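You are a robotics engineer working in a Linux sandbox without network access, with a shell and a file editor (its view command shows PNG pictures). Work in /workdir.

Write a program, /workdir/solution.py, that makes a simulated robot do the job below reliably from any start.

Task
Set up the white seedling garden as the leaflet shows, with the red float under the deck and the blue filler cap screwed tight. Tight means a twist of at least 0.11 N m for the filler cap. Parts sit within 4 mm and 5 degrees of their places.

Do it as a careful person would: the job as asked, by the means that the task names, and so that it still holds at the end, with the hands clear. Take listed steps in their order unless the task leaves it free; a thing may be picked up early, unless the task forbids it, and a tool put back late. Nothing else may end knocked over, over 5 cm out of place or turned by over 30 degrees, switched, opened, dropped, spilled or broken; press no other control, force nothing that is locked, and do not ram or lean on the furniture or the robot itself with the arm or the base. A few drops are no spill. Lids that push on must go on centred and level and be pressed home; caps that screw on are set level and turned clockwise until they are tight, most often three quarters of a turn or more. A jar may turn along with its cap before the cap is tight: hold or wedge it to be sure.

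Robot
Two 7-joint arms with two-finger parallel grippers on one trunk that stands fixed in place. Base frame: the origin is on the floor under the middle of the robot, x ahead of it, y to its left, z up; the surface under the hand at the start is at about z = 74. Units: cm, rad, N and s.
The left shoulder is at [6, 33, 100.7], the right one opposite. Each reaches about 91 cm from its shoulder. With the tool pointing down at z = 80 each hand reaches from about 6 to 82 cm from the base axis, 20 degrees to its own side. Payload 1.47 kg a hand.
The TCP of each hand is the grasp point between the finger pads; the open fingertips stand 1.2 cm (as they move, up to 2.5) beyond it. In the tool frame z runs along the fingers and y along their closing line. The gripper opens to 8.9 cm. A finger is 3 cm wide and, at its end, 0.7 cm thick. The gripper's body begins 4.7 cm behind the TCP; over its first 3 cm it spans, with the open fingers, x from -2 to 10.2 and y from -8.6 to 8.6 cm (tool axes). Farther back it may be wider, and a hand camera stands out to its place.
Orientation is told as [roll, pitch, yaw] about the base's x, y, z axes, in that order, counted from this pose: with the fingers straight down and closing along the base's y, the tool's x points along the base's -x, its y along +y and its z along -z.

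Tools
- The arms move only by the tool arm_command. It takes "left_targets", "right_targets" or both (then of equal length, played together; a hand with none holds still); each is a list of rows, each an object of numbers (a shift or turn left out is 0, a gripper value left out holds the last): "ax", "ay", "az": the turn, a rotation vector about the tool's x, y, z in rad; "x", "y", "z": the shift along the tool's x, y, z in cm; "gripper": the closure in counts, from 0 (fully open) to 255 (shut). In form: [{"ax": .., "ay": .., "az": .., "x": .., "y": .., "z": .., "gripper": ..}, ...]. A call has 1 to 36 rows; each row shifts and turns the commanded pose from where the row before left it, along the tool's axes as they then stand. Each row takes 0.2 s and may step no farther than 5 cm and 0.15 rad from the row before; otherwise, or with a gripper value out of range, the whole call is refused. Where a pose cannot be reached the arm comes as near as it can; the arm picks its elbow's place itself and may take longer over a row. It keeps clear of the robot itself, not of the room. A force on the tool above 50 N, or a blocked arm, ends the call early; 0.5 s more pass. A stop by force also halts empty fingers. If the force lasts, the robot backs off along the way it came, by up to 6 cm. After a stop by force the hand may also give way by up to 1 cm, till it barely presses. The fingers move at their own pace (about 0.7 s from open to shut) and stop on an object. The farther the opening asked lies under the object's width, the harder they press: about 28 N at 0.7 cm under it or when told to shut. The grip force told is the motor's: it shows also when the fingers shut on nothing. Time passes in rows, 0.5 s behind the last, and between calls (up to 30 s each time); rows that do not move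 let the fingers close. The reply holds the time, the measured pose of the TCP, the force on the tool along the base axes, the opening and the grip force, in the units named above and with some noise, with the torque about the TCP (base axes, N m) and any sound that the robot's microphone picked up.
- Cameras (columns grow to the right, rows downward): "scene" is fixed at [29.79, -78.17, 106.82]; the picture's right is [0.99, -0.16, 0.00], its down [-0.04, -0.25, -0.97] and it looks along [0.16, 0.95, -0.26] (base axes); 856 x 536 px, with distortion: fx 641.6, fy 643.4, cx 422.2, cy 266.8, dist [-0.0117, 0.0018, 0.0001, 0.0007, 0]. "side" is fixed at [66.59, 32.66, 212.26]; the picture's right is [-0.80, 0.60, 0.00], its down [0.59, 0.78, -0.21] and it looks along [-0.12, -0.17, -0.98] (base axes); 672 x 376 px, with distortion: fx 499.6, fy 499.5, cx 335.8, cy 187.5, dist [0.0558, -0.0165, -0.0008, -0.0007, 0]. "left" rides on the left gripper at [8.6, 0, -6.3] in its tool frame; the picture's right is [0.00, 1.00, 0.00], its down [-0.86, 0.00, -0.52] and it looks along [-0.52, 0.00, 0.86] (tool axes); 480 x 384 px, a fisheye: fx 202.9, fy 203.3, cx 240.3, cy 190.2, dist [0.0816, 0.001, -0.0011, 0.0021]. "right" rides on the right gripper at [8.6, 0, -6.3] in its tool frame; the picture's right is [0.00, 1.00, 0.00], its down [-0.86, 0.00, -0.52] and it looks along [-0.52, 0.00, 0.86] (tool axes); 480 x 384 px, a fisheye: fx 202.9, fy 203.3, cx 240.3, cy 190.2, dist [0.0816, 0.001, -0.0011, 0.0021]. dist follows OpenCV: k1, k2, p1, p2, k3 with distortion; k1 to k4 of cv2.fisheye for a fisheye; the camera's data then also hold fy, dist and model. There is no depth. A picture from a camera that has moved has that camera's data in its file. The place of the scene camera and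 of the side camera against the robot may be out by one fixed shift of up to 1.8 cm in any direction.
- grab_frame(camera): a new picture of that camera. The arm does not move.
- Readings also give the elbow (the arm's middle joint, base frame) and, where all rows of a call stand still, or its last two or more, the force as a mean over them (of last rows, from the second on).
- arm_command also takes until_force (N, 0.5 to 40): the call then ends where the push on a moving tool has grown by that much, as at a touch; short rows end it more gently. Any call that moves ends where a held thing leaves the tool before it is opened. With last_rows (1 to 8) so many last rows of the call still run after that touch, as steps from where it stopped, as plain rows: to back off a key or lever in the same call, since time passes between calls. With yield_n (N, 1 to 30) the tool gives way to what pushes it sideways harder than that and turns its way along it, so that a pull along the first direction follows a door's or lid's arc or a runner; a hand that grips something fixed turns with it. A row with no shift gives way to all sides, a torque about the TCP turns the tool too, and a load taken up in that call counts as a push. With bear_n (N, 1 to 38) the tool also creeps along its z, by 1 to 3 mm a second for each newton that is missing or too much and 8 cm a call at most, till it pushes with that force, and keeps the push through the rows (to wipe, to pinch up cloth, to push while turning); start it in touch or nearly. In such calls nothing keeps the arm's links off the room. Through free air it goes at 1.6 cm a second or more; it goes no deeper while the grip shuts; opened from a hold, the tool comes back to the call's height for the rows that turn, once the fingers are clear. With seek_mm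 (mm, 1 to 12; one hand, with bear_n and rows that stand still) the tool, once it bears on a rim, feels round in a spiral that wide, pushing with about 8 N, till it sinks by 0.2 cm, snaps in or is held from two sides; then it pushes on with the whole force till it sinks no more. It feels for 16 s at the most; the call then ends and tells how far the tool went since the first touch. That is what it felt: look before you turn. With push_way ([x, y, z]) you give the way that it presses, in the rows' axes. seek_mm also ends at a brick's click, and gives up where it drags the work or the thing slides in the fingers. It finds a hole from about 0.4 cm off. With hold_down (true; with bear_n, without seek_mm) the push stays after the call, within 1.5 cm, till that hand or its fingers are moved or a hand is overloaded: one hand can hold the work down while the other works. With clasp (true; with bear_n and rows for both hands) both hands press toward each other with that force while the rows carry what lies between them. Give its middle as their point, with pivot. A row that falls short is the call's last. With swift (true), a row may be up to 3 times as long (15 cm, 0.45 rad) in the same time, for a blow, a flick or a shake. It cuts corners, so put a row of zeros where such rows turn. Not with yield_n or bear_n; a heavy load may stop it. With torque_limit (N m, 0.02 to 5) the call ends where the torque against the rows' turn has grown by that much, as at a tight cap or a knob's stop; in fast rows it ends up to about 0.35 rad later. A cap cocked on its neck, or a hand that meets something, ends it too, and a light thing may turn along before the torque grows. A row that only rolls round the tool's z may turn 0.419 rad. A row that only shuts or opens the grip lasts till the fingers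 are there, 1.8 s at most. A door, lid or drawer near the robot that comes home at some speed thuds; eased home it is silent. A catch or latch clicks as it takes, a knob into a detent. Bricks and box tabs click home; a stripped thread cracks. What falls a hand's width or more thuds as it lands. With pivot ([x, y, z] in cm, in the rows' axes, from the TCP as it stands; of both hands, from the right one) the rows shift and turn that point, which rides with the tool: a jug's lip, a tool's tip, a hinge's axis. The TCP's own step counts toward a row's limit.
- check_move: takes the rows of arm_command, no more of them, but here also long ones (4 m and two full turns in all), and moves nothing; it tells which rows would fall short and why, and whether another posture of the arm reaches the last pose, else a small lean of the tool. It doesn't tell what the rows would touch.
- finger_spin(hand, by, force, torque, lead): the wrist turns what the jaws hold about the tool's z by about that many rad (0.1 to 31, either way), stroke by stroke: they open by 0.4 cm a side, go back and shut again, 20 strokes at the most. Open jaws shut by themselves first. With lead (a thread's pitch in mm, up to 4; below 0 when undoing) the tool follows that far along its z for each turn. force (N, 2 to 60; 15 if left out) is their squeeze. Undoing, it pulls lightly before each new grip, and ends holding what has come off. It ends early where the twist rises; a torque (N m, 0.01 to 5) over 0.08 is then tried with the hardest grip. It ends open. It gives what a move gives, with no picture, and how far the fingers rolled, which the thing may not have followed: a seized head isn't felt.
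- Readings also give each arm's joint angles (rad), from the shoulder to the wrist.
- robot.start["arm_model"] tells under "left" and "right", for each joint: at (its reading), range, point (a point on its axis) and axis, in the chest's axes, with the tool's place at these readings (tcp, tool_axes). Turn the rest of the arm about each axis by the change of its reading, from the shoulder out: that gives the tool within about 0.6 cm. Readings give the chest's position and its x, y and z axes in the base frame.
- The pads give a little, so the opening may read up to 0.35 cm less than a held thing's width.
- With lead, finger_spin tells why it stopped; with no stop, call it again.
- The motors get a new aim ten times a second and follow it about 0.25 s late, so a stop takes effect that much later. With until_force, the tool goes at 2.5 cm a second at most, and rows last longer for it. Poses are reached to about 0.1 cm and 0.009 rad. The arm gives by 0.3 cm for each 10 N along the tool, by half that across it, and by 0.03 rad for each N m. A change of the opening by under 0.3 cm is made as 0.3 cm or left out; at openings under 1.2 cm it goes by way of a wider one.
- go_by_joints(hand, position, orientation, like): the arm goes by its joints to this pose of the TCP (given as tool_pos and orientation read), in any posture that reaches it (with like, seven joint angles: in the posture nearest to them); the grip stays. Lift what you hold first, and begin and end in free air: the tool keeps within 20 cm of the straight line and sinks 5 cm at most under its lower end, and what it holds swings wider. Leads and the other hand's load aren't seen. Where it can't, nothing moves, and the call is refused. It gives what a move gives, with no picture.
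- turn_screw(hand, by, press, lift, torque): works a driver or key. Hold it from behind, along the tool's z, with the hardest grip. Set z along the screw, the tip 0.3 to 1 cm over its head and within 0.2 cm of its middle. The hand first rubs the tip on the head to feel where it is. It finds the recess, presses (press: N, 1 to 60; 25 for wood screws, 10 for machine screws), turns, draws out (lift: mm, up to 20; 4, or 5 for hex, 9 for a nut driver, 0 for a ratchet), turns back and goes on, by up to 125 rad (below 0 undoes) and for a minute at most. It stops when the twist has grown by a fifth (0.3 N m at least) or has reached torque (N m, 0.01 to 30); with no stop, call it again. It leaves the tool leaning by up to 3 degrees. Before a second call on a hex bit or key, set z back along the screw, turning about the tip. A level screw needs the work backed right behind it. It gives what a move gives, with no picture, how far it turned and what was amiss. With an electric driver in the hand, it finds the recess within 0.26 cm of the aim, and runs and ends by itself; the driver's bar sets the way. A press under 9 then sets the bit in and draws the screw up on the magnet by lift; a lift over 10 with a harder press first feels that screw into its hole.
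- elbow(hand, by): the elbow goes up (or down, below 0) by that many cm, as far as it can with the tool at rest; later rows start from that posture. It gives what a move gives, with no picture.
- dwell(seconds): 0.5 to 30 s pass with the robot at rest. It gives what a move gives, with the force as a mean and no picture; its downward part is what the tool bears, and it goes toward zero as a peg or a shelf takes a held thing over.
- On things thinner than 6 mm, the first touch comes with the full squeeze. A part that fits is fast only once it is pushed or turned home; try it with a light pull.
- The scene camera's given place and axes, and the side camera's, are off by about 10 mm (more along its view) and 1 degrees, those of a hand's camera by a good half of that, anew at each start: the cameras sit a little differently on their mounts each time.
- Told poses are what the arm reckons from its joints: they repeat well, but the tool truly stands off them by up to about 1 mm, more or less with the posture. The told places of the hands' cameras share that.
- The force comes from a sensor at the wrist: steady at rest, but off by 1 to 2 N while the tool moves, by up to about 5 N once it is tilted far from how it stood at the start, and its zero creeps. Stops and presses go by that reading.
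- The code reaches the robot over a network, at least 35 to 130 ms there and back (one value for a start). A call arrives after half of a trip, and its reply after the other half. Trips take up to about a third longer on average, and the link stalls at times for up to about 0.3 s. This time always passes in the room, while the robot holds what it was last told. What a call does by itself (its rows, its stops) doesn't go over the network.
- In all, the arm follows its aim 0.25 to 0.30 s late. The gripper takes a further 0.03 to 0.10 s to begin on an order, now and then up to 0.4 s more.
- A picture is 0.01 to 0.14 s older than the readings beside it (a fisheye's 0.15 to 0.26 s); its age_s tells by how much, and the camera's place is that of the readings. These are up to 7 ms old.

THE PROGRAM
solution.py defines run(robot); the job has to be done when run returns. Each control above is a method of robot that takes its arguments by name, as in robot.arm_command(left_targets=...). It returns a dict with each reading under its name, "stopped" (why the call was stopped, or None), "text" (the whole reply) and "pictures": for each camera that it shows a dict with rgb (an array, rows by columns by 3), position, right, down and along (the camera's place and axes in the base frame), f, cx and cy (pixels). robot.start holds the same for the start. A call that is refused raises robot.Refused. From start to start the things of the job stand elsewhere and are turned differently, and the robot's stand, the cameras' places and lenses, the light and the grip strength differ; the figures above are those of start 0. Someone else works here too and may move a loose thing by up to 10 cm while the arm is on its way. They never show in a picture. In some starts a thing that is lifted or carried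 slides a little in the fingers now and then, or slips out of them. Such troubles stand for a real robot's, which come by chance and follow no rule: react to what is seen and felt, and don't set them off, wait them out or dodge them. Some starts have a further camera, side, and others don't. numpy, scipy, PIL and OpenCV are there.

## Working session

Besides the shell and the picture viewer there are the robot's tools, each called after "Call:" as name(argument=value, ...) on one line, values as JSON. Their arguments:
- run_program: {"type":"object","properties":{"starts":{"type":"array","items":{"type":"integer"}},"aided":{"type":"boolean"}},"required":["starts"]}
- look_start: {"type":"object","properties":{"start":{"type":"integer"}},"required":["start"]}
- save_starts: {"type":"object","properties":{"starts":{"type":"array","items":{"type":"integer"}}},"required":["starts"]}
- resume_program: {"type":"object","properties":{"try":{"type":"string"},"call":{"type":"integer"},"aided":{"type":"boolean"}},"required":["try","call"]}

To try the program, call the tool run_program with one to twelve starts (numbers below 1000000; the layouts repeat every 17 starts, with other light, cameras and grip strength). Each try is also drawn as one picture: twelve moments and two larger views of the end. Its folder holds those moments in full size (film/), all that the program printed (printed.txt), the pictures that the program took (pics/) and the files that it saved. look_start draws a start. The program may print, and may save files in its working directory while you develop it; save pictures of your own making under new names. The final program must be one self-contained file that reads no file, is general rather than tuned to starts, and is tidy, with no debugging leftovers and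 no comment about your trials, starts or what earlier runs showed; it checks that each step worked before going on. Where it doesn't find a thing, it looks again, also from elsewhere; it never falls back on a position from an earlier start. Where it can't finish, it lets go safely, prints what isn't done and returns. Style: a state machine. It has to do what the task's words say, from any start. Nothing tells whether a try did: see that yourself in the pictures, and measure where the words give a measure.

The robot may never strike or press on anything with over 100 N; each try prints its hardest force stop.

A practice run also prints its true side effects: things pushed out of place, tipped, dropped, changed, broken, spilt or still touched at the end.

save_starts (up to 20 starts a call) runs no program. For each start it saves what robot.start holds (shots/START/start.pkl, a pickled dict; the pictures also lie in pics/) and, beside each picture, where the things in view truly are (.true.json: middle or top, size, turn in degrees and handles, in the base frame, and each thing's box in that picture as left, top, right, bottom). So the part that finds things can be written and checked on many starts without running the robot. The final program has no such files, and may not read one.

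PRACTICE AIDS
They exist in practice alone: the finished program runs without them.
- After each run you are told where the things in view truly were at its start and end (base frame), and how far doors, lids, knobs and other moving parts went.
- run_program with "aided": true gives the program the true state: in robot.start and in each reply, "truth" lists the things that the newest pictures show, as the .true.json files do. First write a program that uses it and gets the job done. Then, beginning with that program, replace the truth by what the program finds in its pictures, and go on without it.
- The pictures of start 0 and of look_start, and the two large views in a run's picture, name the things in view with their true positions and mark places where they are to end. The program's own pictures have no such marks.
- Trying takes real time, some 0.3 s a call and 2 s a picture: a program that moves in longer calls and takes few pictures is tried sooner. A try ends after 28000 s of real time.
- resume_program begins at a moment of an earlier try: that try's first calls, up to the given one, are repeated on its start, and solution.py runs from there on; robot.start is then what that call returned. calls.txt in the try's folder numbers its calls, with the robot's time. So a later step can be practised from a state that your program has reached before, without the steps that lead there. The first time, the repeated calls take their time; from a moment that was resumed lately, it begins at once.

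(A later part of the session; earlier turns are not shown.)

```bash
cd /workdir && cat src/e_*.py src/f_*.py
```

```text
# ---------------------------------------------------------------- the arms' geometry

FULL_OPENING = 8.9
ARM_MARGIN, HAND_MARGIN = 1.5, 0.1
ELBOW_OFFSETS = (0.0, -6.0, 6.0, -12.0, 12.0, -19.0, 19.0)


def fingertip(opening):
    """How far the fingertips stand beyond the TCP."""
    return np.sqrt(5.5 ** 2 - (opening / 2 - 0.9) ** 2) - 3.0


def finger_beads(opening):
    """Spheres (x, y, z, radius) for the fingers and their knuckles, in the tool frame."""
    tip, y = fingertip(opening), opening / 2
    rows = [(x, y + 0.35, tip - z, 0.4) for x in (-1.1, -0.4, 0.4, 1.1) for z in (0.35, 1.1)]
    rows += [(x, y + 0.7, tip - z, 0.75) for x in (-0.75, 0.75) for z in (2.2, 3.3, 4.4)]
    rows += [(0, y + 1.7, tip - 5.6, 1.5), (0, 4.0 + 0.72 * y, tip - 7.2, 1.6)]
    return np.vstack([rows, np.multiply(rows, (1, -1, 1, 1))])


PALM_BEADS = np.array(
    [(0, y, -7.1, 2.7) for y in (-2.9, 0, 2.9)] + [(0, y, -10.8, 3.2) for y in (-2.3, 2.3)]
    + [(0, y, -15, 3.9) for y in (-1.5, 1.5)]
    + [(-3.8, 0, -9.7, 2.7), (9.3, 0, -8.1, 2.4), (6.8, 0, -10, 1.1), (4.8, 0, -11.3, 1.1)])


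class Arm:
    """The kinematics and bulk of one arm, for many postures at once."""

    def __init__(self, start, side):
        model = start["arm_model"][side]
        chest = pose(start["chest position"], np.transpose(start["chest axes"]))
        self.sign = 1 if side == "left" else -1
        self.zero, self.limits = np.array(model["at"]), np.array(model["range"])
        self.points = carry(chest, model["point"])
        self.axes = unit(np.array(model["axis"]) @ chest[:3, :3].T)
        self.tip = chest @ pose(model["tcp"], turn(turn_of(np.transpose(model["tool_axes"]))))
        self.twists = np.zeros((7, 4, 4))
        self.twists[:, :3, :3] = np.cross(np.eye(3), self.axes[:, None])
        self.twists[:, :3, 3] = np.cross(self.points, self.axes)
        self.shoulder = shoulder = self.points[0]
        elbow, wrist = self.points[3], self.points[4]
        _, back, down, out, rear, across, _ = self.axes * self.sign
        self.bulk = [
            (0, shoulder - 6.5 * back, 5.5), (1, shoulder - 10 * down - 6.5 * back, 5.5),
            (1, shoulder - 19 * down, 5.0), (2, elbow - 3 * out, 5.0),
            (2, elbow - 3 * out + 7 * down, 5.0), (3, elbow + 7.5 * out, 6.3),
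            (3, wrist + 27 * rear + 7.5 * out, 5.8), (3, wrist + 27 * rear, 4.5),
            (3, wrist + 17 * rear, 4.3), (4, wrist + 7 * rear + 6 * across, 4.0),
            (4, wrist + 5.5 * across, 4.5), (4, wrist - 1.5 * across, 4.5),
            (6, carry(self.tip, (0, 0, -26)), 4.3), (6, carry(self.tip, (0, 0, -19)), 4.3)]

    def links(self, joints):
        """How each link has moved from the model's posture."""
        angles = (joints - self.zero)[..., None, None]
        links = np.eye(4) + np.sin(angles) * self.twists
        links += (1 - np.cos(angles)) * (self.twists @ self.twists)
        for k in range(1, 7):
            links[:, k] = links[:, k - 1] @ links[:, k]
        return links

    def tools(self, joints):
        return self.links(joints)[:, 6] @ self.tip

    def spheres(self, joints, hand):
        """The centres and radii of the arm's spheres, followed by those of the hand."""
        links = self.links(joints)
        centres = [links[:, k, :3, :3] @ centre + links[:, k, :3, 3] for k, centre, _ in self.bulk]
        tools = links[:, 6] @ self.tip
        held = hand[:, :3] @ tools[:, :3, :3].swapaxes(1, 2) + tools[:, None, :3, 3]
        radii = np.r_[[radius + ARM_MARGIN for _, _, radius in self.bulk], hand[:, 3] + HAND_MARGIN]
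        return np.concatenate([np.stack(centres, axis=1), held], axis=1), radii

    def seeds(self, goals):
        """Elbow-up postures that point toward the goals."""
        away = goals[:, :3, 3] - 24.7 * goals[:, :3, 2] - self.shoulder
        bearing = np.arctan2(away[:, 1], away[:, 0])
        reach = np.clip((norm(away) - 35) / 35, 0, 1)
        joints = np.tile([0.0, -0.4, 0.0, 2.2, 0.0, 1.3, 0.1], (len(goals), 1))
        joints[:, 0] = -self.sign * bearing
        return joints + reach[:, None] * np.array([0, 1.4, 0, -1.5, 0, -0.2, 0])

    def solve(self, goals, joints, offsets=None):
        """Postures that reach the goals from the given ones, and which of them do.

        With offsets, the elbow is drawn that far sideways out of the arm's upright plane.
        """
        joints = np.array(joints, float)
        sideways = unit(np.cross(UP, goals[:, :3, 3] - 24.7 * goals[:, :3, 2] - self.shoulder))
        for count in range(10 if offsets is None else 22):
            links = self.links(joints)
            tools = links[:, 6] @ self.tip
            axes = np.einsum("nkij,kj->nki", links[..., :3, :3], self.axes)
            points = np.einsum("nkij,kj->nki", links[..., :3, :3], self.points) + links[..., :3, 3]
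            sine = np.cross(tools[:, :3, :3], goals[:, :3, :3], axis=1).sum(axis=2) / 2
            cosine = (np.sum(tools[:, :3, :3] * goals[:, :3, :3], axis=(1, 2)) - 1) / 2
            error = np.zeros((len(goals), 7))
            slope = np.zeros((len(goals), 7, 7))
            error[:, :3] = (goals - tools)[:, :3, 3] / 30
            error[:, 3:6] = unit(sine) * np.arctan2(norm(sine), cosine)[:, None]
            slope[..., :3] = np.cross(axes, tools[:, None, :3, 3] - points) / 30
            slope[..., 3:6] = axes
            if offsets is not None and count < 15:
                swing = np.cross(axes[:, :3], points[:, 3:4] - points[:, :3])
                slope[:, :3, 6] = np.einsum("nki,ni->nk", swing, sideways) / 120
                error[:, 6] = (offsets - np.sum((points[:, 3] - self.shoulder) * sideways, 1)) / 120
            damping = (2e-4 + 0.03 * norm(error[:, :6]))[:, None, None] * np.eye(7)
            step = np.linalg.solve(slope @ slope.swapaxes(1, 2) + damping, slope @ error[..., None])
            joints += step[..., 0] / np.maximum(1, np.abs(step[:, :6]).max(axis=1) / 0.5)
        if offsets is not None:
            joints[:, 6] = wrap(joints[:, 6])
        return joints, (norm(error[:, :6]) < 2e-3) & (self.slack(joints) > 0.12)

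    def slack(self, joints):
        """How far the postures are from a joint's limit, a straight elbow or a locked shoulder.

        Near that lock, a small move of the tool swings the elbow far out.
        """
        room = np.minimum(joints - self.limits[:, 0], self.limits[:, 1] - joints).min(axis=1)
        lock = np.hypot(joints[:, 1], np.cos(joints[:, 2]))
        return np.min([room, joints[:, 3] - 0.58, lock - 0.3], axis=0)


# ---------------------------------------------------------------- seeing

CELL = 0.5
GRID = np.stack(np.meshgrid(np.arange(15, 105, CELL), np.arange(-75, 75, CELL), indexing="ij"), -1)
DRAWS = np.random.default_rng(0).uniform(-2, 2, (1500, 12))


class Match(namedtuple("Match", "frame hits count correction spread")):
    """A fitted pose, at which so many hits were found of a count of points that should show."""

    @property
    def share(self):
        return self.hits / (self.count + 3)

    @property
    def weight(self):
        """What speaks for the pose, less what speaks against it."""
        return self.hits - 0.4 * self.count


def tint(colours):
    red, green, blue = np.moveaxis(np.log(np.maximum(colours, 0) + 6), -1, 0)
    return np.stack([red - green, green - blue, 0.1 * (red + green + blue)], axis=-1)


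class View:
    """A picture from a hand's fisheye camera."""

    def __init__(self, hand, picture):
        self.hand, self.tool = hand, hand.frame
        axes = np.transpose([picture["right"], picture["down"], picture["along"]])
        self.told = pose(picture["position"], turn(turn_of(axes)))
        self.focus = np.array([picture["f"], picture["fy"]])
        self.centre = np.array([picture["cx"], picture["cy"]])
        self.lens = np.r_[picture["dist"][::-1], 1.0]
        self.colours = cv2.GaussianBlur(picture["rgb"].astype(np.float32), (0, 0), 0.6)
        self.free = np.zeros(self.colours.shape[:2], np.uint8)
        cv2.circle(self.free, self.centre.astype(int), 228, 1, -1)
        self.free[:6] = self.free[325:] = 0
        fingers = finger_beads(hand.opening)
        centres = carry(hand.frame, fingers[:, :3])
        sizes = self.focus[0] * (fingers[:, 3] + hand.doubt) / norm(centres - self.camera[:3, 3])
        for pixel, size in zip(self.project(centres), sizes):
            cv2.circle(self.free, pixel.astype(int), int(1.15 * size), 0, -1)

    @property
    def camera(self):
        return self.told @ self.hand.correction

    def carried(self):
        """The same picture as if it had been taken from where the hand is now."""
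        view = copy(self)
        view.told = self.hand.frame @ inverse(self.tool) @ self.told
        return view

    def project(self, points, camera=None):
        camera = self.camera if camera is None else camera
        local = (points - camera[:3, 3]) @ camera[:3, :3]
        angle = np.arctan2(norm(local[..., :2]), local[..., 2])
        bent = angle * np.polyval(self.lens, angle ** 2)
        return self.centre + self.focus * unit(local[..., :2]) * bent[..., None]

    def sample(self, pixels):
        return cv2.remap(self.colours, pixels.astype(np.float32), None, cv2.INTER_CUBIC)

    def shows(self, points, scenery):
        """Which points are in the picture and hidden neither by the hand nor by the scenery."""
        pixels = np.clip(self.project(points), 0, np.subtract(self.free.shape[::-1], 1)).astype(int)
        shown = self.free[pixels[..., 1], pixels[..., 0]] > 0
        if scenery and shown.any():
            shown[shown] = ~scenery.hide(self.camera[:3, 3], points[shown])
        return shown

    def tints(self, points, scenery=None):
        """The tints seen at a table of points, and which of the points show."""
        return tint(self.sample(self.project(points))) - self.hand.wood, self.shows(points, scenery)

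    def plan(self, grid, z, scenery=None):
        return self.tints(np.dstack([grid, np.full(grid.shape[:2], z)]), scenery)

    def edge_profiles(self, points, tangents, outward, looks, reach):
        """Scan across expected edges, in half pixels: their normals, where edges are, how sure."""
        pixels = self.project(points)
        along = unit(self.project(points + 0.01 * tangents) - pixels)
        normals = along[:, ::-1] * (1, -1)
        leaving = np.sum(normals * (self.project(points + 0.01 * outward) - pixels), axis=1)
        normals *= np.where(leaving < 0, -1, 1)[:, None]
        steps = np.arange(-2 * reach - 4, 2 * reach + 5) / 2
        lines = pixels[:, None] + steps[:, None] * normals[:, None]
        profile = sum(self.sample(lines + k * along[:, None]) for k in (-1, 0, 1)) / 3
        contrast = norm(profile[:, 2:] - profile[:, :-2])
        before, peak, after = contrast[:, 2:-4], contrast[:, 3:-3], contrast[:, 4:-2]
        tints = tint(profile) - self.hand.wood
        unlike = norm(tints - looks[:, None, :3])
        step = looks[:, 3:4] * (unlike[:, 8:] - unlike[:, :-8])
        step += looks[:, 4:] * norm(tints[:, 8:] - tints[:, :-8])
        sure = np.clip(step / 0.08 - 0.3, 0, 1) * np.clip(peak / 4 - 0.3, 0, 1)
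        sure *= ((peak >= before) & (peak > after)) * (0.6 + 0.4 * np.tanh(peak / 15))
        places = steps[4:-4] + 0.25 * (before - after) / np.minimum(before - 2 * peak + after, -1e-6)
        return normals, places, sure


def edge_look(colour):
    """An edge's inner colour, how much a step to that colour counts and how much any step does."""
    if colour is None:
        return 0, 0, 0, 0, 0.7
    return *COLOURS[colour], 1, 2.0 * (colour == "clear")


def opaque(solids):
    return Bodies([solid for solid in solids if solid.colour != "clear"] + [block(1, 1, 0, 1)])


def visible_edges(thing, view, scenery, alone):
    """Points, tangents, outward ways and looks of the edges that a view should show."""
    rows = []
    for part in [thing] if alone else [thing] + thing.riders:
        frame = part.frame
        eye = carry(inverse(frame), view.camera[:3, 3])
        for edges in part.kind.edges:
            points, tangents, outward = edges.seen_from(eye)
            row = np.c_[carry(frame, points), tangents @ frame[:3, :3].T, outward @ frame[:3, :3].T,
                        np.tile(edge_look(edges.colour), (len(points), 1))]
            if part.kind.places == ROUND:
                beyond = 2 * (points + 0.3 * unit(outward)) - eye
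                row = row[~opaque(part.kind.solids).hide(eye, beyond)]
            rows.append(row)
    rows = np.vstack(rows)
    return np.hsplit(rows[view.shows(rows[:, :3], scenery)], (3, 6, 9))


def scan(thing, views, others, pivot, spread, widest, alone):
    """Edge profiles in all views, with how each point would shift for each unknown.

    Edges close to the camera get a blur above one, as they magnify the shape's own errors.
    """
    scenery = opaque(others + thing.solids())
    found = []
    for view in views:
        points, *rest = visible_edges(thing, view, scenery, alone)
        if len(points) < 8:
            continue
        normals, places, sure = view.edge_profiles(points, *rest, widest)
        pixels, slopes = view.project(points), []
        for column in spread.T * 0.01:
            moved = carry(pivot @ nudge(column[:6]) @ inverse(pivot), points)
            shifted = view.project(moved, view.camera @ nudge(column[6:]))
            slopes.append(np.sum((shifted - pixels) * normals, axis=1) / 0.01)
        blur = np.maximum(1, 13 / norm(points - view.camera[:3, 3]))
        found.append((np.transpose(slopes), places, sure, blur[:, None]))
    return [np.vstack(column) for column in zip(*found)]


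def vote(slopes, sure):
    """The values of the unknowns, out of many drawn, that bring most points near an edge."""
    some = slice(None, None, 1 + len(slopes) // 400)
    slopes, best = slopes[some], np.zeros(slopes.shape[1])
    for scale, width in ((1.0, 3.0), (0.25, 1.5)):
        heat = ndimage.grey_dilation(sure[some], structure=-0.3 * (np.arange(-6, 7)[None] / width) ** 2)
        heat = np.pad(np.maximum(heat, 0), ((0, 0), (1, 1)))
        draws = np.vstack([best, best + scale * DRAWS[:, :len(best)]])
        index = np.clip(np.rint(2 * draws @ slopes.T) + heat.shape[1] // 2, 0, heat.shape[1] - 1)
        scores = heat[np.arange(len(slopes)), index.astype(int)].mean(axis=1)
        best = draws[np.argmax(scores - 0.004 * np.sum(draws ** 2, axis=1))]
    return best


def credit(thing, views, others):
    """How far the views bear a thing out by its kind's tell, from 0 to 1."""
    tell, passed = thing.kind.tell, [True] * 2
    for view in views:
        sights = unit(carry(inverse(thing.frame), view.camera[:3, 3]) - tell.points)
        tints, shown = view.tints(carry(thing.frame, tell.points)[None], opaque(others))
        passed.extend(tell.test(tints[0, shown[0] & (np.sum(sights * tell.normals, axis=1) > 0.35)]))
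    return np.interp(np.mean(passed), (tell.low, tell.high), (0, 1))


def fit(thing, views, others, spread, pivot=None, alone=False):
    """Fit the edges of a thing, and of its riders, to the views. Nothing is changed.

    spread tells how far the thing may be off: six amounts for shifts and turns in the pivot
    frame, or a matrix whose columns also hold six for the camera's mount. others are solids
    that may hide it.
    """
    if np.ndim(spread) == 1:
        spread = np.eye(12, 6)[:, np.flatnonzero(spread)] * np.extract(spread, spread)
    pivot = thing.frame if pivot is None else pivot
    frame, hand = thing.frame, views[0].hand
    correction, total = hand.correction, np.zeros(spread.shape[1])
    match = Match(frame, 0.0, 0, correction, spread)
    for round_ in range(3):
        scanned = scan(thing, views, others, pivot, spread, 4 if round_ else 24, alone)
        if not scanned:
            break
        slopes, places, sure, blur = scanned
        change = np.zeros_like(total) if round_ else vote(slopes, sure)
        slopes, places = slopes / blur, places / blur
        for width in (2.0, 1.5, 1.0, 0.8):
            misses = places - (slopes @ change)[:, None]
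            nearest = np.argmax(sure * np.exp(-0.5 * (misses / (1.5 * width)) ** 2), axis=1)[:, None]
            miss, trust = (np.take_along_axis(a, nearest, 1)[:, 0] for a in (misses, sure))
            weights = trust / (1 + (miss / width) ** 2) ** 2
            firmness = slopes.T @ (slopes * weights[:, None]) + np.eye(len(total))
            change += np.linalg.solve(firmness, slopes.T @ (weights * miss) - total - change)
        total += change
        shift = spread @ total
        thing.frame = pivot @ nudge(shift[:6]) @ inverse(pivot) @ frame
        hand.correction = correction @ nudge(shift[6:])
        hits = np.minimum(trust / 0.5, 1) * np.exp(-0.5 * miss ** 2)
        match = Match(thing.frame, hits.sum(), len(hits), hand.correction,
                      spread @ np.linalg.cholesky(np.linalg.inv(firmness)))
    if thing.kind.tell:
        match = match._replace(hits=match.hits * credit(thing, views, others))
    thing.frame, hand.correction = frame, correction
    return match


def likeness(views, grid, z, colour, scenery):
    """How much each point of a level grid looks like the colour, over all views that show it."""
    total, count = 0.0, 0.3
    for view in views:
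        tints, shown = view.plan(grid, z, scenery)
        like = 1 - norm(tints - COLOURS[colour]) / norm(np.array(COLOURS[colour]))
        total, count = total + shown * np.clip(like, 0, 0.7) / 0.7, count + shown
    return (total / count).astype(np.float32)


def spot(thing, views, others, rest, area, yaws=None):
    """Frames at which the colours in the views suggest the thing, resting in the given way."""
    (x0, x1), (y0, y1) = area
    rows, columns = (np.flatnonzero((axis >= low) & (axis <= high)) for axis, low, high
                     in ((GRID[:, 0, 0], x0, x1), (GRID[0, :, 1], y0, y1)))
    grid, scenery = GRID[np.ix_(rows, columns)], Bodies(others) if others else None
    marks = placed(rest, [solid for solid in thing.solids(thing.frame) if solid.colour])
    plans = [likeness(views, grid, mark.frame[2, 3], mark.colour, scenery) for mark in marks]
    size = int(max(norm(mark.frame[:2, 3]) + norm(mark.half) for mark in marks) / CELL) + 6
    window = np.stack(np.mgrid[-size:size + 1, -size:size + 1], axis=-1) * CELL
    if yaws is None:
        places = thing.kind.places if rest[2, 2] ** 2 > 0.9 else 1
        yaws = np.arange(0, 2 * np.pi / places, 0.3 if size < 16 or places == ROUND else 0.1)
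    scores = np.zeros((len(yaws),) + grid.shape[:2], np.float32)
    for score, yaw in zip(scores, yaws):
        for mark, plan in zip(placed(upright(0, 0, 0, yaw), marks), plans):
            gap = Bodies([mark]).distance(np.dstack([window, np.full(window.shape[:2], mark.frame[2, 3])]))
            inside, band = gap < 0.2, (gap > 0.5) & (gap < 2.0)
            kernel = (inside / inside.sum() - band / band.sum()) / len(marks)
            score += cv2.filter2D(plan, -1, kernel, borderType=cv2.BORDER_REFLECT)
    near = (np.count_nonzero(yaws < yaws[0] + 1.2), 7, 7)
    peaks = np.argwhere((scores == ndimage.maximum_filter(scores, near, mode="wrap")) & (scores > 0.08))
    peaks = peaks[np.argsort(-scores[tuple(peaks.T)])][:200]
    return [(upright(*grid[i, j], 0, yaws[k]) @ rest, scores[k, i, j]) for k, i, j in peaks]
```

```bash
cd /workdir && cat src/g_*.py
```

```text
# ---------------------------------------------------------------- moving a hand

CAMERA_SPOT, CAMERA_LEAN = np.array([8.65, 0.0, -6.3]), 0.544
GRIP_COUNTS = ((0.0, 0.6, 1.2, 2.6, 4.68, 6.81, 8.89), (255, 240, 220, 180, 120, 60, 0))
MOST_ROWS, GIVE, LOOKING_OPENING = 36, 0.06, 8.0
SLANT_CHOICES = np.array([0, -0.25, 0.2])
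JOINT_REACH = np.array([1, 1, 1, 1, 0.5, 0.5, 0.2])
CLUTTER = block(200, 300, 0, TABLE + 7.2, x=115)


def rows_between(start, goal, step=4.0):
    """The rows of arm_command that lead straight from one pose to another."""
    spin = turn_of(inverse(start) @ goal)
    shift = start[:3, :3].T @ (goal - start)[:3, 3]
    count = min(int(max(norm(shift) / step, norm(spin) / 0.13)) + 1, MOST_ROWS)
    values = [np.r_[turn(-spin * k / count) @ shift, spin] / count for k in range(count)]
    return [dict(zip(("x", "y", "z", "ax", "ay", "az"), row.tolist())) for row in values]


class Hand:
    """One arm with its gripper and camera."""

    def __init__(self, room, side):
        self.room, self.side, self.riders = room, side, []
        self.arm = Arm(room.readings, side)
        self.home, self.aim = self.joints, self.frame
        self.correction, self.doubt, self.wood = np.eye(4), 0.8, np.zeros(3)

    def reading(self, name):
        return np.array(self.room.readings[f"{self.side}_{name}"], float)

    @property
    def other(self):
        return self.room.hands[self.side == "left"]

    @property
    def frame(self):
        rotation = Rotation.from_euler("xyz", self.reading("orientation")).as_matrix()
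        return pose(self.reading("tool_pos"), rotation @ TOOL_DOWN)

    @property
    def joints(self):
        return self.reading("joint angles")

    @property
    def opening(self):
        return float(self.reading("gripper_width"))

    @property
    def grips(self):
        """Whether the fingers press on something."""
        return self.opening > 0.15 and self.reading("grip_force") > 5

    def beads(self, opening=None):
        return np.vstack([PALM_BEADS, finger_beads(self.opening if opening is None else opening)])

    def solids(self, joints):
        centres, radii = self.arm.spheres(joints[None], self.beads()[::2])
        return [peg(r, z - r, z + r, x, y) for (x, y, z), r in zip(centres[0], radii)]

    # Planning

    def gaps(self, joints, obstacles, spheres):
        """How far each sphere of the arm and hand keeps from the obstacles, in each posture."""
        centres, radii = self.arm.spheres(joints, spheres)
        gaps = obstacles.distance(centres) - radii
        own = len(self.arm.bulk)
        trunk = Bodies([peg(9, 0, self.arm.shoulder[2] + 6, *self.arm.shoulder[:2])])
        gaps[:, own:] = np.minimum(gaps[:, own:], trunk.distance(centres[:, own:]) - radii[own:])
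        return gaps

    def postures(self, strokes, obstacles, spheres):
        """For each stroke, a row of tool poses, the cost and first posture of its best way."""
        strokes, ways = np.asarray(strokes), len(ELBOW_OFFSETS)
        goals, offsets = np.repeat(strokes, ways, axis=0), np.tile(ELBOW_OFFSETS, len(strokes))
        wrists = goals[..., :3, 3] - 24.7 * goals[..., :3, 2]
        alive = np.flatnonzero((norm(wrists - self.arm.shoulder) < 72.5).all(axis=1))
        costs, first = 0.02 * np.abs(offsets), self.arm.seeds(goals[:, 0])
        joints, own = first[alive], len(self.arm.bulk)
        for k in range(goals.shape[1]):
            if not len(alive):
                break
            joints, good = self.arm.solve(goals[alive, k], joints, None if k else offsets[alive])
            if not k:
                first[alive] = joints
                costs[alive] += 0.04 * np.abs(joints - self.joints).sum(axis=1)
            gaps = self.gaps(joints, obstacles, spheres)
            cramped = np.maximum(1 - gaps[:, :own].min(axis=1) / 4, 0) ** 2
            cramped += np.maximum(1 - gaps[:, own:].min(axis=1) / 1.0, 0) ** 2
            cramped += np.maximum(1 - self.arm.slack(joints) / 0.5, 0) ** 2
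            cramped += np.maximum(1 - np.abs(joints[:, 5]) / 0.4, 0) ** 2
            costs[alive] += 3 * cramped / goals.shape[1]
            good &= gaps.min(axis=1) > 0
            alive, joints = alive[good], joints[good]
        costs[np.setdiff1d(np.arange(len(costs)), alive)] = np.inf
        best = np.argmin(costs.reshape(-1, ways), axis=1) + ways * np.arange(len(strokes))
        return costs[best], first[best]

    def swing_room(self, centre, sense, spheres, obstacles):
        """How far the tool can turn about the upright line through a point, up to half a turn."""
        joints, about = self.joints[None], pose(centre)
        for angle in sense * np.arange(1, 22) * 0.15:
            goal = about @ upright(0, 0, 0, angle) @ inverse(about) @ self.frame
            joints, good = self.arm.solve(goal[None], joints)
            if not good[0] or self.gaps(joints, obstacles, spheres).min() < 0:
                break
        return angle - sense * 0.15

    def lifted(self, joints):
        """Postures with the tool raised, and drawn in a little where the arm is stretched."""
        tool = self.arm.tools(joints[None])[0]
        inward = (self.arm.shoulder - tool[:3, 3]) * (1, 1, 0)
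        inward = unit(inward) * np.clip((norm(inward) - 55) / 40, 0, 0.4)
        found = []
        for height in (4, 8, 13, 19, 26):
            goal = pose(height * (UP + inward * (height > 4))) @ tool
            (joints,), (good,) = self.arm.solve(goal[None], joints[None])
            found += [joints] * bool(good)
        return found

    def detours(self, start, goal):
        """High postures between two others, with the elbow in all its places."""
        middle = self.arm.tools((start + goal)[None] / 2)[0]
        spots = [(*middle[:2, 3], middle[2, 3] + 8), (42, 20 * self.arm.sign, TABLE + 40)]
        tools = np.repeat([pose(spot, middle[:3, :3]) for spot in spots], len(ELBOW_OFFSETS), 0)
        joints, _ = self.arm.solve(tools, self.arm.seeds(tools), np.tile(ELBOW_OFFSETS, 2))
        joints[:, 6] = (start[6] + goal[6]) / 2
        return joints[self.arm.slack(joints) > 0.12]

    def leg(self, start, goal):
        """Postures from one to another; with a load they keep it level and on a straight line."""
        ends = self.arm.tools(np.array([start, goal]))
        count = int(norm((ends[1] - ends[0])[:3, 3]) / 12 + np.abs(goal - start)[:6].max()) + 1
        shares = np.linspace(0, 1, 1 + (count if self.riders else 1))[:, None]
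        joints = start + shares * (goal - start)
        if len(joints) > 2:
            tools, wanted = self.arm.tools(joints), ends[0] + shares[..., None] * (ends[1] - ends[0])
            for tool, between in zip(tools, wanted):
                upward = tool[:3, :3] @ unit(between[2, :3])
                tool[:] = pose(between[:3, 3], turn(np.cross(upward, UP)) @ tool[:3, :3])
            solved, good = self.arm.solve(tools[1:-1], joints[1:-1])
            joints[1:-1][good] = solved[good]
        return joints

    def sweep(self, postures):
        """The postures that the arm passes; None if the tool would stray or sag on the way."""
        passed = []
        for start, goal in zip(postures, postures[1:]):
            shares = np.linspace(0, 1, 4 + int(np.abs(goal - start) @ JOINT_REACH / 0.04))[:, None]
            passed.append(start + shares * (goal - start))
            path = self.arm.tools(passed[-1])[:, :3, 3]
            if (norm(path - path[0] - shares * (path[-1] - path[0])).max() > 15
                    or path[:, 2].min() < min(path[0, 2], path[-1, 2]) - 3.5):
                return None
        return np.vstack(passed)

    def route(self, goal):
        """The postures to stop at on the way to a goal posture."""
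        start, spheres = self.joints, self.beads()
        for load in self.riders:
            spheres = np.vstack([spheres, beads(load.solids(self.frame))])
        solids = self.room.obstacles(self)
        near, wide = Bodies(solids), Bodies(solids + [CLUTTER])
        ends = self.gaps(np.array([start, goal]), near, spheres)
        wanted = np.r_[np.zeros(len(self.arm.bulk)), np.full(len(spheres), 1.2)]
        sides = [[start] + self.lifted(start), [goal] + self.lifted(goal), self.detours(start, goal)]
        nodes = np.vstack(sides)
        side = np.repeat([0, 1, 2], [len(postures) for postures in sides])
        spans = np.abs(nodes[:, None] - nodes) @ JOINT_REACH
        places = self.arm.tools(nodes)[:, :3, 3]
        lengths, last, legs = spans + 0.3, len(sides[0]), {}

        def passable(a, b):
            legs[a, b] = self.leg(nodes[a], nodes[b])
            joints = self.sweep(legs[a, b])
            short = norm((places[a] - places[b])[:2]) < 4 and spans[a, b] < 0.3
            local = short or side[a] == side[b] < 2
            allowed = np.min([wanted] + [ends[k] - 0.3 for k in {side[a], side[b]} - {2}
                                         if local or {a, b} & {0, last}], axis=0)
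            return joints is not None and (self.gaps(joints, near if local else wide, spheres) > allowed).all()

        while True:
            _, before = dijkstra(lengths, indices=last, return_predecessors=True)
            chain = [0]
            while chain[-1] not in (last, -9999):
                chain.append(before[chain[-1]])
            if chain[-1] != last:
                raise Unreachable(f"the {self.side} arm has no clear way")
            for a, b in zip(chain, chain[1:]):
                if (a, b) not in legs and not passable(a, b):
                    lengths[a, b] = lengths[b, a] = np.inf
                    break
            else:
                return np.vstack([legs[pair][1:] for pair in zip(chain, chain[1:])])

    # Acting

    def travel(self, goal):
        """Go to a posture through free air."""
        for joints in self.route(goal):
            tool = self.arm.tools(joints[None])[0]
            angles = Rotation.from_matrix(tool[:3, :3] @ TOOL_DOWN).as_euler("xyz")
            stopped = self.room.call("go_by_joints", hand=self.side, position=tool[:3, 3].tolist(),
                                     orientation=angles.tolist(), like=joints.tolist())
            self.aim = tool
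            if stopped or self.riders and not self.grips:
                raise Setback(f"the {self.side} arm was stopped, or lost its load, on its way")

    def command(self, rows, **options):
        """Play rows; tells why they were cut short, if they were."""
        stopped = self.room.call("arm_command", **{self.side + "_targets": rows}, **options)
        if stopped or "bear_n" in options:
            self.aim = self.frame
        return stopped

    def shift(self, goal, step=4.0, **options):
        """Move the tool straight to a pose."""
        miss = inverse(self.frame) @ self.aim
        start = self.aim if norm(miss[:3, 3]) + 20 * norm(turn_of(miss)) < 0.25 else self.frame
        self.aim = goal
        return self.command(rows_between(start, goal, step), **options)

    def swing(self, centre, angle, step, **options):
        """Turn the tool about the upright line through a point."""
        count = min(int(abs(angle) / step) + 1, MOST_ROWS)
        row = dict(zip(("ax", "ay", "az"), (self.frame[2, :3] * angle / count).tolist()))
        pivot = carry(inverse(self.frame), centre).tolist()
        self.aim = upright(*centre, angle) @ pose(-centre) @ self.aim
        return self.command([row] * count, pivot=pivot, **options)

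    def bearing(self, force):
        """The options that make the tool push straight down with a force."""
        return {"bear_n": force, "push_way": (-self.frame[2, :3]).tolist()}

    def twist(self, centre):
        """The mean torque on the tool about the upright line through a point."""
        self.room.call("dwell", seconds=0.5)
        lever = (self.frame[:3, 3] - centre) / 100
        return (self.reading("torque") + np.cross(lever, self.reading("wrist_force")))[2]

    def press(self, force, **options):
        self.command([{"z": 0.0}] * 4, **self.bearing(force), **options)

    def ease(self):
        """Take the strain of a push off the arm, so that it won't sink when the fingers open."""
        self.command(rows_between(self.frame, raised(self.frame, GIVE * self.reading("wrist_force")[2])))
        self.aim = self.frame

    def set_opening(self, opening):
        self.command([{"gripper": int(round(np.interp(opening, *GRIP_COUNTS)))}])

    def picture(self):
        self.room.call("dwell", seconds=0.5)
        return View(self, self.room.robot.grab_frame(camera=self.side)["pictures"][self.side])

    def look_at(self, point, distance, bearing, slant):
        """Take a picture of a point, looking along about this bearing and this far off upright."""
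        tools = []
        for heading, lean in product(bearing + np.array([0, -0.3, 0.3]), slant + SLANT_CHOICES):
            rotation = turn(heading * UP) @ turn((0, CAMERA_LEAN - lean, 0)) @ TOOL_DOWN
            sight = rotation @ (-np.sin(CAMERA_LEAN), 0, np.cos(CAMERA_LEAN))
            tools.append([pose(point - distance * sight - rotation @ CAMERA_SPOT, rotation)])
        obstacles = Bodies(self.room.obstacles(self) + [CLUTTER])
        costs, joints = self.postures(tools, obstacles, self.beads(FULL_OPENING) + (0, 0, 0, 1.5))
        costs += np.tile(0.2 * np.arange(len(SLANT_CHOICES)), 3)
        if np.isinf(costs.min()):
            raise Unreachable(f"the {self.side} camera can't be brought into place")
        self.travel(joints[np.argmin(costs)])
        if self.opening < LOOKING_OPENING - 0.3:
            self.set_opening(LOOKING_OPENING)
        return self.picture()

    def look_round(self, point, distance, bearings, slant=0.55):
        """Pictures of a point from each of the bearings that the hand can take."""
        views = []
        for bearing in bearings:
            with suppress(Unreachable):
                views.append(self.look_at(np.array(point), distance, bearing, slant))
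        return views

    def rest(self):
        """Go out of the other hand's way."""
        y = min(32, self.room.wall - 22) if self.side == "left" else -46
        if norm(self.frame[:3, 3] - (30, y, 114)) > 2:
            tools = [[upright(30, y, 114, yaw) @ pose(rotation=TOOL_DOWN)] for yaw in range(6)]
            costs, joints = self.postures(tools, Bodies(self.room.obstacles(self)), self.beads())
            self.travel(joints[np.argmin(costs)])
        self.home = self.joints
```

```bash
cd /workdir && cat src/h_*.py src/i_*.py
```

```text
# ---------------------------------------------------------------- the room as it is known

WALL_BEHIND_EDGE = 3.0
STANDING = pose((0, 0, TABLE))
FOUND, FAINT = 0.4, 0.3
# How far a part may be off in the fingers: if it has kept its place, if it is long, if it has slid.
HELD = np.array([0.08, 0.04, 0.08, 0.003, 0.015, 0.003])
HELD_LONG = np.array([0.08, 0.06, 0.15, 0.015, 0.03, 0.006])
SLID = np.array([0.5, 0.0, 0.5, 0.0, 0.11, 0.0])
# Room kept free for tall things until they have been found.
UNSURVEYED = [block(200, 300, 0, TABLE + 20, x=125), block(200, 300, 0, TABLE + 28, x=168)]


def standing(doubt):
    """The spread of a thing that stands where it is thought to, give or take the doubt."""
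    return np.array([doubt, doubt, 0, 0, 0, 0.06 * doubt])


def loose(kind, doubt):
    """The spread, in its own axes, of a thing that may be off in every way."""
    swing = doubt / max(norm(beads(kind.solids)[:, :3].std(axis=0)), 2) / 2
    return np.array([doubt, doubt, doubt, swing, swing, swing * (kind.places < ROUND)])


def with_mount(shift, share=1.0):
    """The spread of a standing thing's place together with that of a camera's mount."""
    return np.diag([shift, shift, 0, 0, 0, 0.06 * shift] + [0.4 * share] * 3
                   + [0.01 * share] * 3)[:, [0, 1, 5, 6, 7, 8, 9, 10, 11]]


def is_at(thing, frame):
    """Whether the thing has the given place, or one that looks the same."""
    yaw = yaw_of(inverse(frame) @ thing.frame)
    alike = yaw - wrap(yaw, 2 * np.pi / thing.kind.places) * (thing.kind.places < ROUND)
    moved = carry(frame @ upright(0, 0, 0, alike) @ inverse(thing.frame), thing.outline)
    return norm(moved - thing.outline).max() < 0.6


def fit_from(frames, thing, views, others, spread, pivot=None):
    """The best match of a thing that is fitted from each of the frames. Nothing is changed."""
    believed, matches = thing.frame, []
    for thing.frame in frames:
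        about = pose(thing.middle, thing.frame[:3, :3]) if pivot is None else pivot
        matches.append(fit(thing, views, others, spread, about))
    thing.frame = believed
    return max(matches, key=lambda match: match.weight)


class Room:
    """The robot, its latest readings and the things that it has found or misses."""

    def __init__(self, robot):
        self.robot, self.readings = robot, robot.start
        self.left, self.right = self.hands = [Hand(self, side) for side in HANDS]
        self.things, self.missing, self.unknown = [], {}, UNSURVEYED
        self.tank = self.top = None
        views = [View(hand, robot.start["pictures"][hand.side]) for hand in self.hands]
        for view in views:
            tints, shown = view.plan(GRID[50:130:2, 50:240:2], TABLE)
            wooden = shown & (norm(tints[..., :2] - (0.27, 0.38)) < 0.2)
            view.hand.wood = np.median(tints[wooden], axis=0)
        self.first_views = views
        self.find_table(views[:1])

    def call(self, control, **arguments):
        """Use one of the robot's controls; tells why it was stopped, if it was."""
        self.readings = getattr(self.robot, control)(**arguments)
        return self.readings["stopped"]

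    def scenery(self, but=()):
        """The solids of all known things but the given ones."""
        return [solid for thing in self.things if thing not in but
                for solid in placed(thing.frame, thing.kind.solids)]

    def obstacles(self, hand, but=(), later=False):
        """All that a hand and its load must keep clear of, now or once the other is at rest."""
        room = [block(400, 400, 0, TABLE), block(400, 100, 0, 300, y=self.wall + 50), *self.unknown]
        for thing, haunts in self.missing.items():
            more = 10 * bool(thing.riders)
            room += [solid._replace(half=solid.half + (more, more, 0), radius=solid.radius + more)
                     for frame in haunts for solid in placed(frame, thing.solids(thing.frame))]
        other = hand.other.solids(hand.other.home if later else hand.other.joints)
        return room + other + self.scenery([*but, *hand.riders])

    def is_free(self, thing, margin):
        """Whether the thing's core keeps so far from all other things."""
        others = Bodies(self.scenery(thing.group()) + [block(1, 1, 0, 1)])
        return others.distance(beads(thing.solids())[:, :3]).min() > margin

    def find_table(self, views):
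        """Find the table top's extent, where the wood's colour ends; the wall is at its left."""
        wooden = shown = 0
        for view in views:
            tints, seen = view.plan(GRID, TABLE)
            wooden += seen & (norm(tints[..., :2]) < 0.17) & (tints[..., 2] > -0.2)
            shown += seen
        evidence = wooden - 0.4 * shown
        left = 200 + np.argmax(np.cumsum(evidence[60:120, 200:].sum(axis=0)))
        depth = np.cumsum(evidence[:, left - 40:left - 4].sum(axis=1))
        front, back = np.argmin(depth[:80]), np.argmax(depth)
        self.top = np.array([GRID[[front, back], 0, 0], GRID[0, [0, left], 1]])

    @property
    def wall(self):
        return self.top[1, 1] + WALL_BEHIND_EDGE

    def floors(self):
        """The heights and areas of the places that a part may lie on: the table and the tank."""
        floors = [(TABLE, self.top + (2, -2))]
        if self.tank in self.things:
            covered = any(rider.kind is DECK for rider in self.tank.riders)
            reach = np.abs(self.tank.frame[:2, :2]) @ (15, 5.5)
            floors.append((TABLE + (LEDGE + PLATE if covered else FLOOR),
                           self.tank.frame[:2, 3:] + np.outer(reach, (-1, 1))))
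        return floors

    def look(self, point, distance, bearings=(-1, 0, 1), slant=0.55, ahead=None):
        """Pictures of a point from several sides, by the nearest free hand that can take them."""
        views = []
        hands = sorted(self.hands, key=lambda hand: norm(hand.frame[:3, 3] - point))
        for farther, hand in product((0, 12), hands):
            if len(views) < 2 and not hand.riders:
                if not hand.other.riders:
                    hand.other.rest()
                middle = np.arctan2(*(point - hand.arm.shoulder)[1::-1]) if ahead is None else ahead
                views += hand.look_round(point, distance + farther, middle + np.array(bearings), slant)
        return views

    # Measuring what is where it should be

    def refit(self, thing, views, doubt):
        """Measure where a thing is, first with what it stands on; what isn't there is missed."""
        root = thing.root()
        for each, spread in [(root, standing(doubt))] + [(thing, standing(0.1))] * (thing is not root):
            others, pivot = self.scenery(each.group()), pose(each.middle)
            match = fit(each, views, others, spread, pivot, alone=each is not root)
            if match.share > FOUND:
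                each.frame = match.frame
            latest = fit(each, views[-1:], others, standing(0.05), pivot)
            if latest.share < FAINT and latest.count > 20:
                self.miss(each)
                raise Setback(f"the {each.name} isn't where it was")

    def is_seated(self, part, views):
        """Whether the views show the part at its seat rather than anywhere near it."""
        others, pivot = self.scenery(part.group()), pose(part.middle, part.frame[:3, :3])
        seated, best = (fit(part, views, others, loose(part.kind, doubt), pivot, alone=True)
                        for doubt in (0.06, 0.5))
        share = max(seated.share, best.share * is_at(part, best.frame))
        return share > max(part.kind.least, best.share - 0.15)

    def orient(self, thing, views, spread):
        """Settle which way round a nearly symmetrical thing stands."""
        frames = thing.frame, thing.frame @ upright(0, 0, 0, np.pi)
        thing.frame = fit_from(frames, thing, views, self.scenery([thing]), spread).frame

    def calibrate(self, hand, deck, views, deck_doubt, mount_doubt=1.0):
        """Find how the hand's camera truly sits, from views of the deck from several sides."""
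        views = [view for view in views if view.hand is hand]
        spread = with_mount(deck_doubt, mount_doubt)
        for batch in [[view] for view in views] + [views]:
            if batch is views:
                spread = with_mount(0.1, 0.3)
            match = fit(deck, batch, self.scenery([deck]), spread)
            if match.share > 0.6:
                deck.frame, hand.correction, spread = match.frame, match.correction, match.spread
        if match.share < 0.6:
            raise Setback(f"the {hand.side} camera's pictures of the deck don't agree")
        hand.doubt = 0.2

    # Finding what isn't

    def miss(self, thing, *haunts):
        """Take a thing out of the room, and note the frames at which it may yet be."""
        thing.mount(None)
        self.things = [other for other in self.things if other not in thing.group()]
        self.missing[thing] = haunts or [thing.frame]

    def take_stock(self, views):
        """Miss the loose parts that the views should show and don't."""
        for thing in self.things:
            if thing.kind.grips and not thing.base:
                match = fit(thing, views, self.scenery([thing]), standing(0.2), pose(thing.middle))
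                if match.count > 60 and match.share < FAINT:
                    self.miss(thing)

    def find(self, thing, views, area, rest=STANDING, yaws=None, tries=5):
        """Ratings and frames of the places where a thing like this one seems to rest."""
        others, believed, found = self.scenery(thing.group()), thing.frame, []
        doubt = 0.5 if thing.kind.places == ROUND else 1.0
        turns = thing.kind.places < ROUND or rest[2, 2] ** 2 < 0.9
        spread = np.array([doubt, doubt, 0, 0, 0, 0.08 * turns])
        for thing.frame, score in spot(thing, views, others, rest, area, yaws):
            if tries and self.is_free(thing, -0.05):
                match, tries = fit(thing, views, others, spread, pose(thing.middle)), tries - 1
                if match.share > FOUND and match.hits > 20:
                    found.append((match.share * score ** 0.3, match.frame))
        thing.frame = believed
        return sorted(found, key=lambda pair: -pair[0])

    def add(self, make, views, count=1, area=None, **options):
        """Find so many things of a sort standing on the table; tells those that weren't found."""
        wanted = [make() for _ in range(count)]
        area = self.top + (2, -2) if area is None else area
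        for _, frame in self.find(make(), views, area, tries=6 + 2 * count, **options):
            if wanted:
                wanted[0].frame = frame
                if self.is_free(wanted[0], 0.2):
                    self.things += wanted.pop(0).group()
        return wanted

    def pin_down(self, thing, views):
        """Measure how a thing lies about where it is thought to be; tells whether it is there."""
        kind, others = thing.kind, self.scenery(thing.group())
        floor = min((floor for floor, _ in self.floors()), key=lambda floor: abs(floor - thing.floor))
        centre, rests = carry(inverse(thing.frame), thing.middle), []
        for lean in {0, *kind.leans}:
            for yaw in np.arange(0, 6, 0.5 if 0 < lean < INVERTED else 6 if kind.places == ROUND else np.pi):
                frame = upright(0, 0, 0, yaw_of(thing.frame) + yaw) @ resting(kind, lean, floor)
                rests.append(pose((*(thing.middle - carry(frame, centre))[:2], 0)) @ frame)
        level = fit_from(rests, thing, views, others, np.array([0.6, 0.6, 0, 0, 0, 0.13]), pose(thing.middle))
        starts = [raised(frame, height) for frame in (thing.frame, level.frame) for height in (0, 1.2)]
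        free = fit_from(starts, thing, views, others, loose(kind, 0.6))
        match = free if free.share > level.share + 0.1 else level
        thing.frame = match.frame
        return match.share > kind.least + 0.1

    def refind(self, thing, views):
        """Look for a missing thing in the views, and make sure of it from close by."""
        guesses = [guess for floor, area in self.floors() for lean in {0, *thing.kind.leans}
                   for guess in self.find(thing, views, area, resting(thing.kind, lean, floor), tries=3)]
        for frame in self.missing[thing]:
            near = fit_from([frame, raised(frame, 1.2)], thing, views, self.scenery(thing.group()),
                            loose(thing.kind, 0.6))
            guesses += [(near.share, near.frame)] * int(near.share > FOUND)
        tried = []
        for _, thing.frame in sorted(guesses, key=lambda pair: -pair[0]):
            if len(tried) < 2 and all(norm(thing.middle - point) > 3 for point in tried):
                tried.append(thing.middle)
                close = self.look(thing.middle, 42 if thing.riders else 22)
                there = self.pin_down(thing, close + views[-3:])
                stayed = any(norm((thing.frame - frame)[:3, 3]) < 2 for frame in self.missing[thing])
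                if there and (stayed or self.is_free(thing, -0.3)):
                    del self.missing[thing]
                    self.things += thing.group()
                    return


# ---------------------------------------------------------------- the leaflet's steps

# A part goes to its seat on the part of an earlier step, its base. It comes in from lead above
# the seat. It is pressed home with push, after feeling round by seek if it lands on a rim. Where
# the fingers don't fit it is let go at drop above the seat, and from up to fall if it has slid.
# A long part hides its base from the hand's camera.
Step = namedtuple("Step", "name kind base seat lead push seek drop fall long",
                  defaults=(0, 0, 0, 0, False))
PLACES = ("at the float's end", "in the middle", "at the cap's end")


def in_holes(kind, z, lead, **options):
    return [Step(f"{kind.name} {place}", kind, "deck", pose((x, HOLE_Y, z)), lead, **options)
            for place, x in zip(PLACES, HOLE_XS)]


STAGES = [
    [Step("float", FLOAT, "tank", pose((STEM_X, HOLE_Y, FLOOR)), 1.7, drop=0.1, fall=1.5)],
    [Step("deck", DECK, "tank", pose((0, 0, LEDGE)), 2.7, push=6, long=True)],
    [Step("filler cap", CAP, "deck", pose((NECK_X, HOLE_Y, 0.65)), 1.6, push=7, seek=4, drop=0.7)],
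    in_holes(CUP, PLATE - 3.75, 3.75, drop=0.8, fall=3.0),
    in_holes(PLUG, PLATE - 3.35, 4.6, drop=0.7, fall=6.0),
    in_holes(DOME, PLATE + 0.4, 3.0, push=7, seek=4),
    [Step(kind.name, kind, "deck", upright(x, RAIL_Y, 0.7, np.pi / 2), 1.2, push=5)
     for kind, x in zip(MARKERS, HOLE_XS)],
    [Step(f"post {place}", POST, "tank", pose((x, 0, 3.0)), 3.5, push=8, seek=4)
     for place, x in zip(PLACES[::2], (-SOCKET_X, SOCKET_X))],
    [Step("lamp bar", BAR, "tank", pose((0, 0, 18.3)), 1.7, push=8, seek=4, long=True)]]


def aside(kind, seat):
    """A step of no stage, that puts a part down so that it can be gripped anew."""
    return Step(kind.name, kind, None, seat, 0, drop=0.1, fall=5.0)


# ---------------------------------------------------------------- choosing a grip

# A tool that is tilted about its closing line reaches farther, and can stand a lying part up.
# Above zero the camera is on top.
TILTS = (0.0, 0.15, -0.15, 0.3, -0.3, 0.38, -0.38, 0.45, -0.45, 0.52, 0.6, 0.69, 0.78, 0.9)
RIGHTING_TILTS = (0.0, 0.3, -0.3, 0.6, -0.6, 0.8, 1.0, 1.15)
PICK_RISE, RELEASE_ROOM, TOPPLED, DRAW = 9.0, 0.8, 0.6, 5.0

# hold is the tool's pose in the part's frame. With a slide, the part is only drawn so far. Once
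# a plan is under way, the hand may come closer to things by leeway than it was planned to.
Plan = namedtuple("Plan", "cost hand grip hold slide leeway", defaults=(None, 0))
# A straight way down to a part, or a seat, at frame; joints is the posture at its top.
Way = namedtuple("Way", "cost frame joints")


def hold_of(grip, tilt):
    """The tool's pose with the fingers' lowest corner at the grip's point."""
    heading = turn(grip.yaw * UP)
    rotation = heading @ turn((0, tilt, 0)) @ TOOL_DOWN
    tip = grip.point + heading @ (-0.85 * np.sin(tilt), 0, 1.5 * abs(np.sin(tilt)))
    return pose(tip - fingertip(grip.width) * rotation[:, 2], rotation)


def holds_for(part):
    """The costs, grips and holds with which a part can be taken as it stands or lies."""
    if lean_of(part.frame) < TOPPLED:
        return [(3 * abs(tilt) + grip.cost, grip, hold_of(grip, tilt))
                for tilt in TILTS for grip in part.kind.grips]
    grip, holds = part.kind.grips[0], []
    waist = carry(part.frame, grip.point + 0.8 * UP)
    depth = np.clip(waist[2] - part.floor - 0.25, -0.1, 1.2)
    heading = np.arctan2(part.frame[1, 2], part.frame[0, 2])
    for tilt, yaw in product(RIGHTING_TILTS if depth > 0.1 else [0], (heading, heading + np.pi)):
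        hold = inverse(part.frame) @ hold_of(grip._replace(point=waist - depth * UP, yaw=yaw), tilt)
        holds.append((abs(tilt) + 1.5 * np.arccos(np.clip(-hold[2, 2], -1, 1)) ** 2, grip, hold))
    return sorted(holds, key=lambda option: option[0])


def descent(rise):
    return np.outer((1, 0.6, 0.3, 0), rise * UP)


def best_way(plan, kind, frames, path, openings, obstacles):
    """The best of the frames, all alike, at which the hand can follow a path with its hold.

    On the neck, the cap needs a little room to turn anticlockwise and much to turn clockwise.
    """
    strokes = [[pose(offset) @ frame @ plan.hold for offset in path] for frame in frames]
    spheres = np.vstack([PALM_BEADS] + [finger_beads(opening) for opening in openings])
    costs, joints = plan.hand.postures(strokes, Bodies(obstacles), spheres - (0, 0, 0, plan.leeway))
    if kind is CAP and frames[0][2, 3] > TABLE + LEDGE:
        free = np.cumprod([np.roll(np.isfinite(costs), k) for k in range(-1, 9)], axis=0)
        costs += np.where(free[3], 0.4 * np.sum(free == 0, axis=0), np.inf)
    best = np.argmin(costs)
    return Way(costs[best], frames[best], joints[best])


def spins(count):
    return [upright(0, 0, 0, 2 * np.pi * k / count) for k in range(count)]


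def way_to_part(plan, part, obstacles):
    places = part.kind.places if abs(part.frame[2, 2]) > np.cos(TOPPLED) else 1
    path = descent(PICK_RISE)
    if plan.slide is not None:
        path = np.vstack([path, plan.slide / 2, plan.slide + path[::-2]])
    return best_way(plan, part.kind, [part.frame @ spin for spin in spins(places)], path,
                    (plan.grip.opening, plan.grip.width), obstacles)


def way_to_seat(plan, step, seat, obstacles):
    rise = max(step.lead + 3, step.drop + 2, TABLE + RIM + 3 - seat[2, 3]) - step.drop
    places = step.kind.places if lean_of(seat) < TOPPLED else ROUND
    frames = [pose(seat[:3, 3] + step.drop * UP) @ spin @ pose(rotation=seat[:3, :3])
              for spin in spins(places)]
    return best_way(plan, step.kind, frames, descent(rise), [plan.grip.width + RELEASE_ROOM], obstacles)


def plan_for(room, part, step, seat):
    """The hand and hold that serve best both to take the part and to seat it, or None."""
    best = Plan(np.inf, None, None, None)
    obstacles = {hand: room.obstacles(hand, [part], later=True) for hand in room.hands}
    for (cost, grip, hold), hand in product(holds_for(part), room.hands):
        plan = Plan(cost + max(0, -hand.arm.sign * part.frame[1, 3]) / 20, hand, grip, hold)
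        if plan.cost + 0.5 < best.cost:
            plan = plan._replace(cost=plan.cost + way_to_part(plan, part, obstacles[hand]).cost)
        if plan.cost + 0.5 < best.cost:
            plan = plan._replace(cost=plan.cost + way_to_seat(plan, step, seat, obstacles[hand]).cost)
            best = min(best, plan, key=lambda plan: plan.cost)
    return best if best.hand else None


def plan_to_draw(room, part, step, seat):
    """A plan to slide a flat part, with the shut fingers on it, to where it can be taken."""
    if part.kind not in (CAP, BAR) or abs(part.frame[2, 2]) < 0.99:
        return None
    start, spheres = part.frame, beads(part.solids())
    others = Bodies(room.scenery([part]) + [block(2 * room.top[0, 0], 400, 0, 300)])
    top = np.r_[part.middle[:2], part.outline[:, 2].max()]
    for bearing in np.pi + np.array([0, -0.8, 0.8, -1.6, 1.6]):
        slide = DRAW * turn(bearing * UP)[:, 0]
        passed = spheres[:, :3] + np.linspace(0, slide, 8)[:, None]
        gaps = (others.distance(passed) - spheres[:, 3]).min(axis=1)
        part.frame = pose(slide) @ start
        helps = gaps.min() > min(gaps[0], 0.5) - 0.1 and plan_for(room, part, step, seat)
        part.frame, plans = start, []
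        for tilt, yaw, hand in product(TILTS if helps else [], range(4), room.hands):
            heading = yaw_of(start) + yaw * np.pi / 2
            grip = Grip(top - 1.3 * np.sign(tilt) * turn(heading * UP)[:, 0], heading, 0, 0)
            if yaw < 4 / part.kind.places:
                plan = Plan(0, hand, grip, inverse(start) @ hold_of(grip, tilt), slide)
                way = way_to_part(plan, part, room.obstacles(hand, [part], later=True))
                plans += [plan._replace(cost=way.cost + 3 * abs(tilt))] * int(way.cost < np.inf)
        if plans:
            return min(plans, key=lambda plan: plan.cost)
    return None
```

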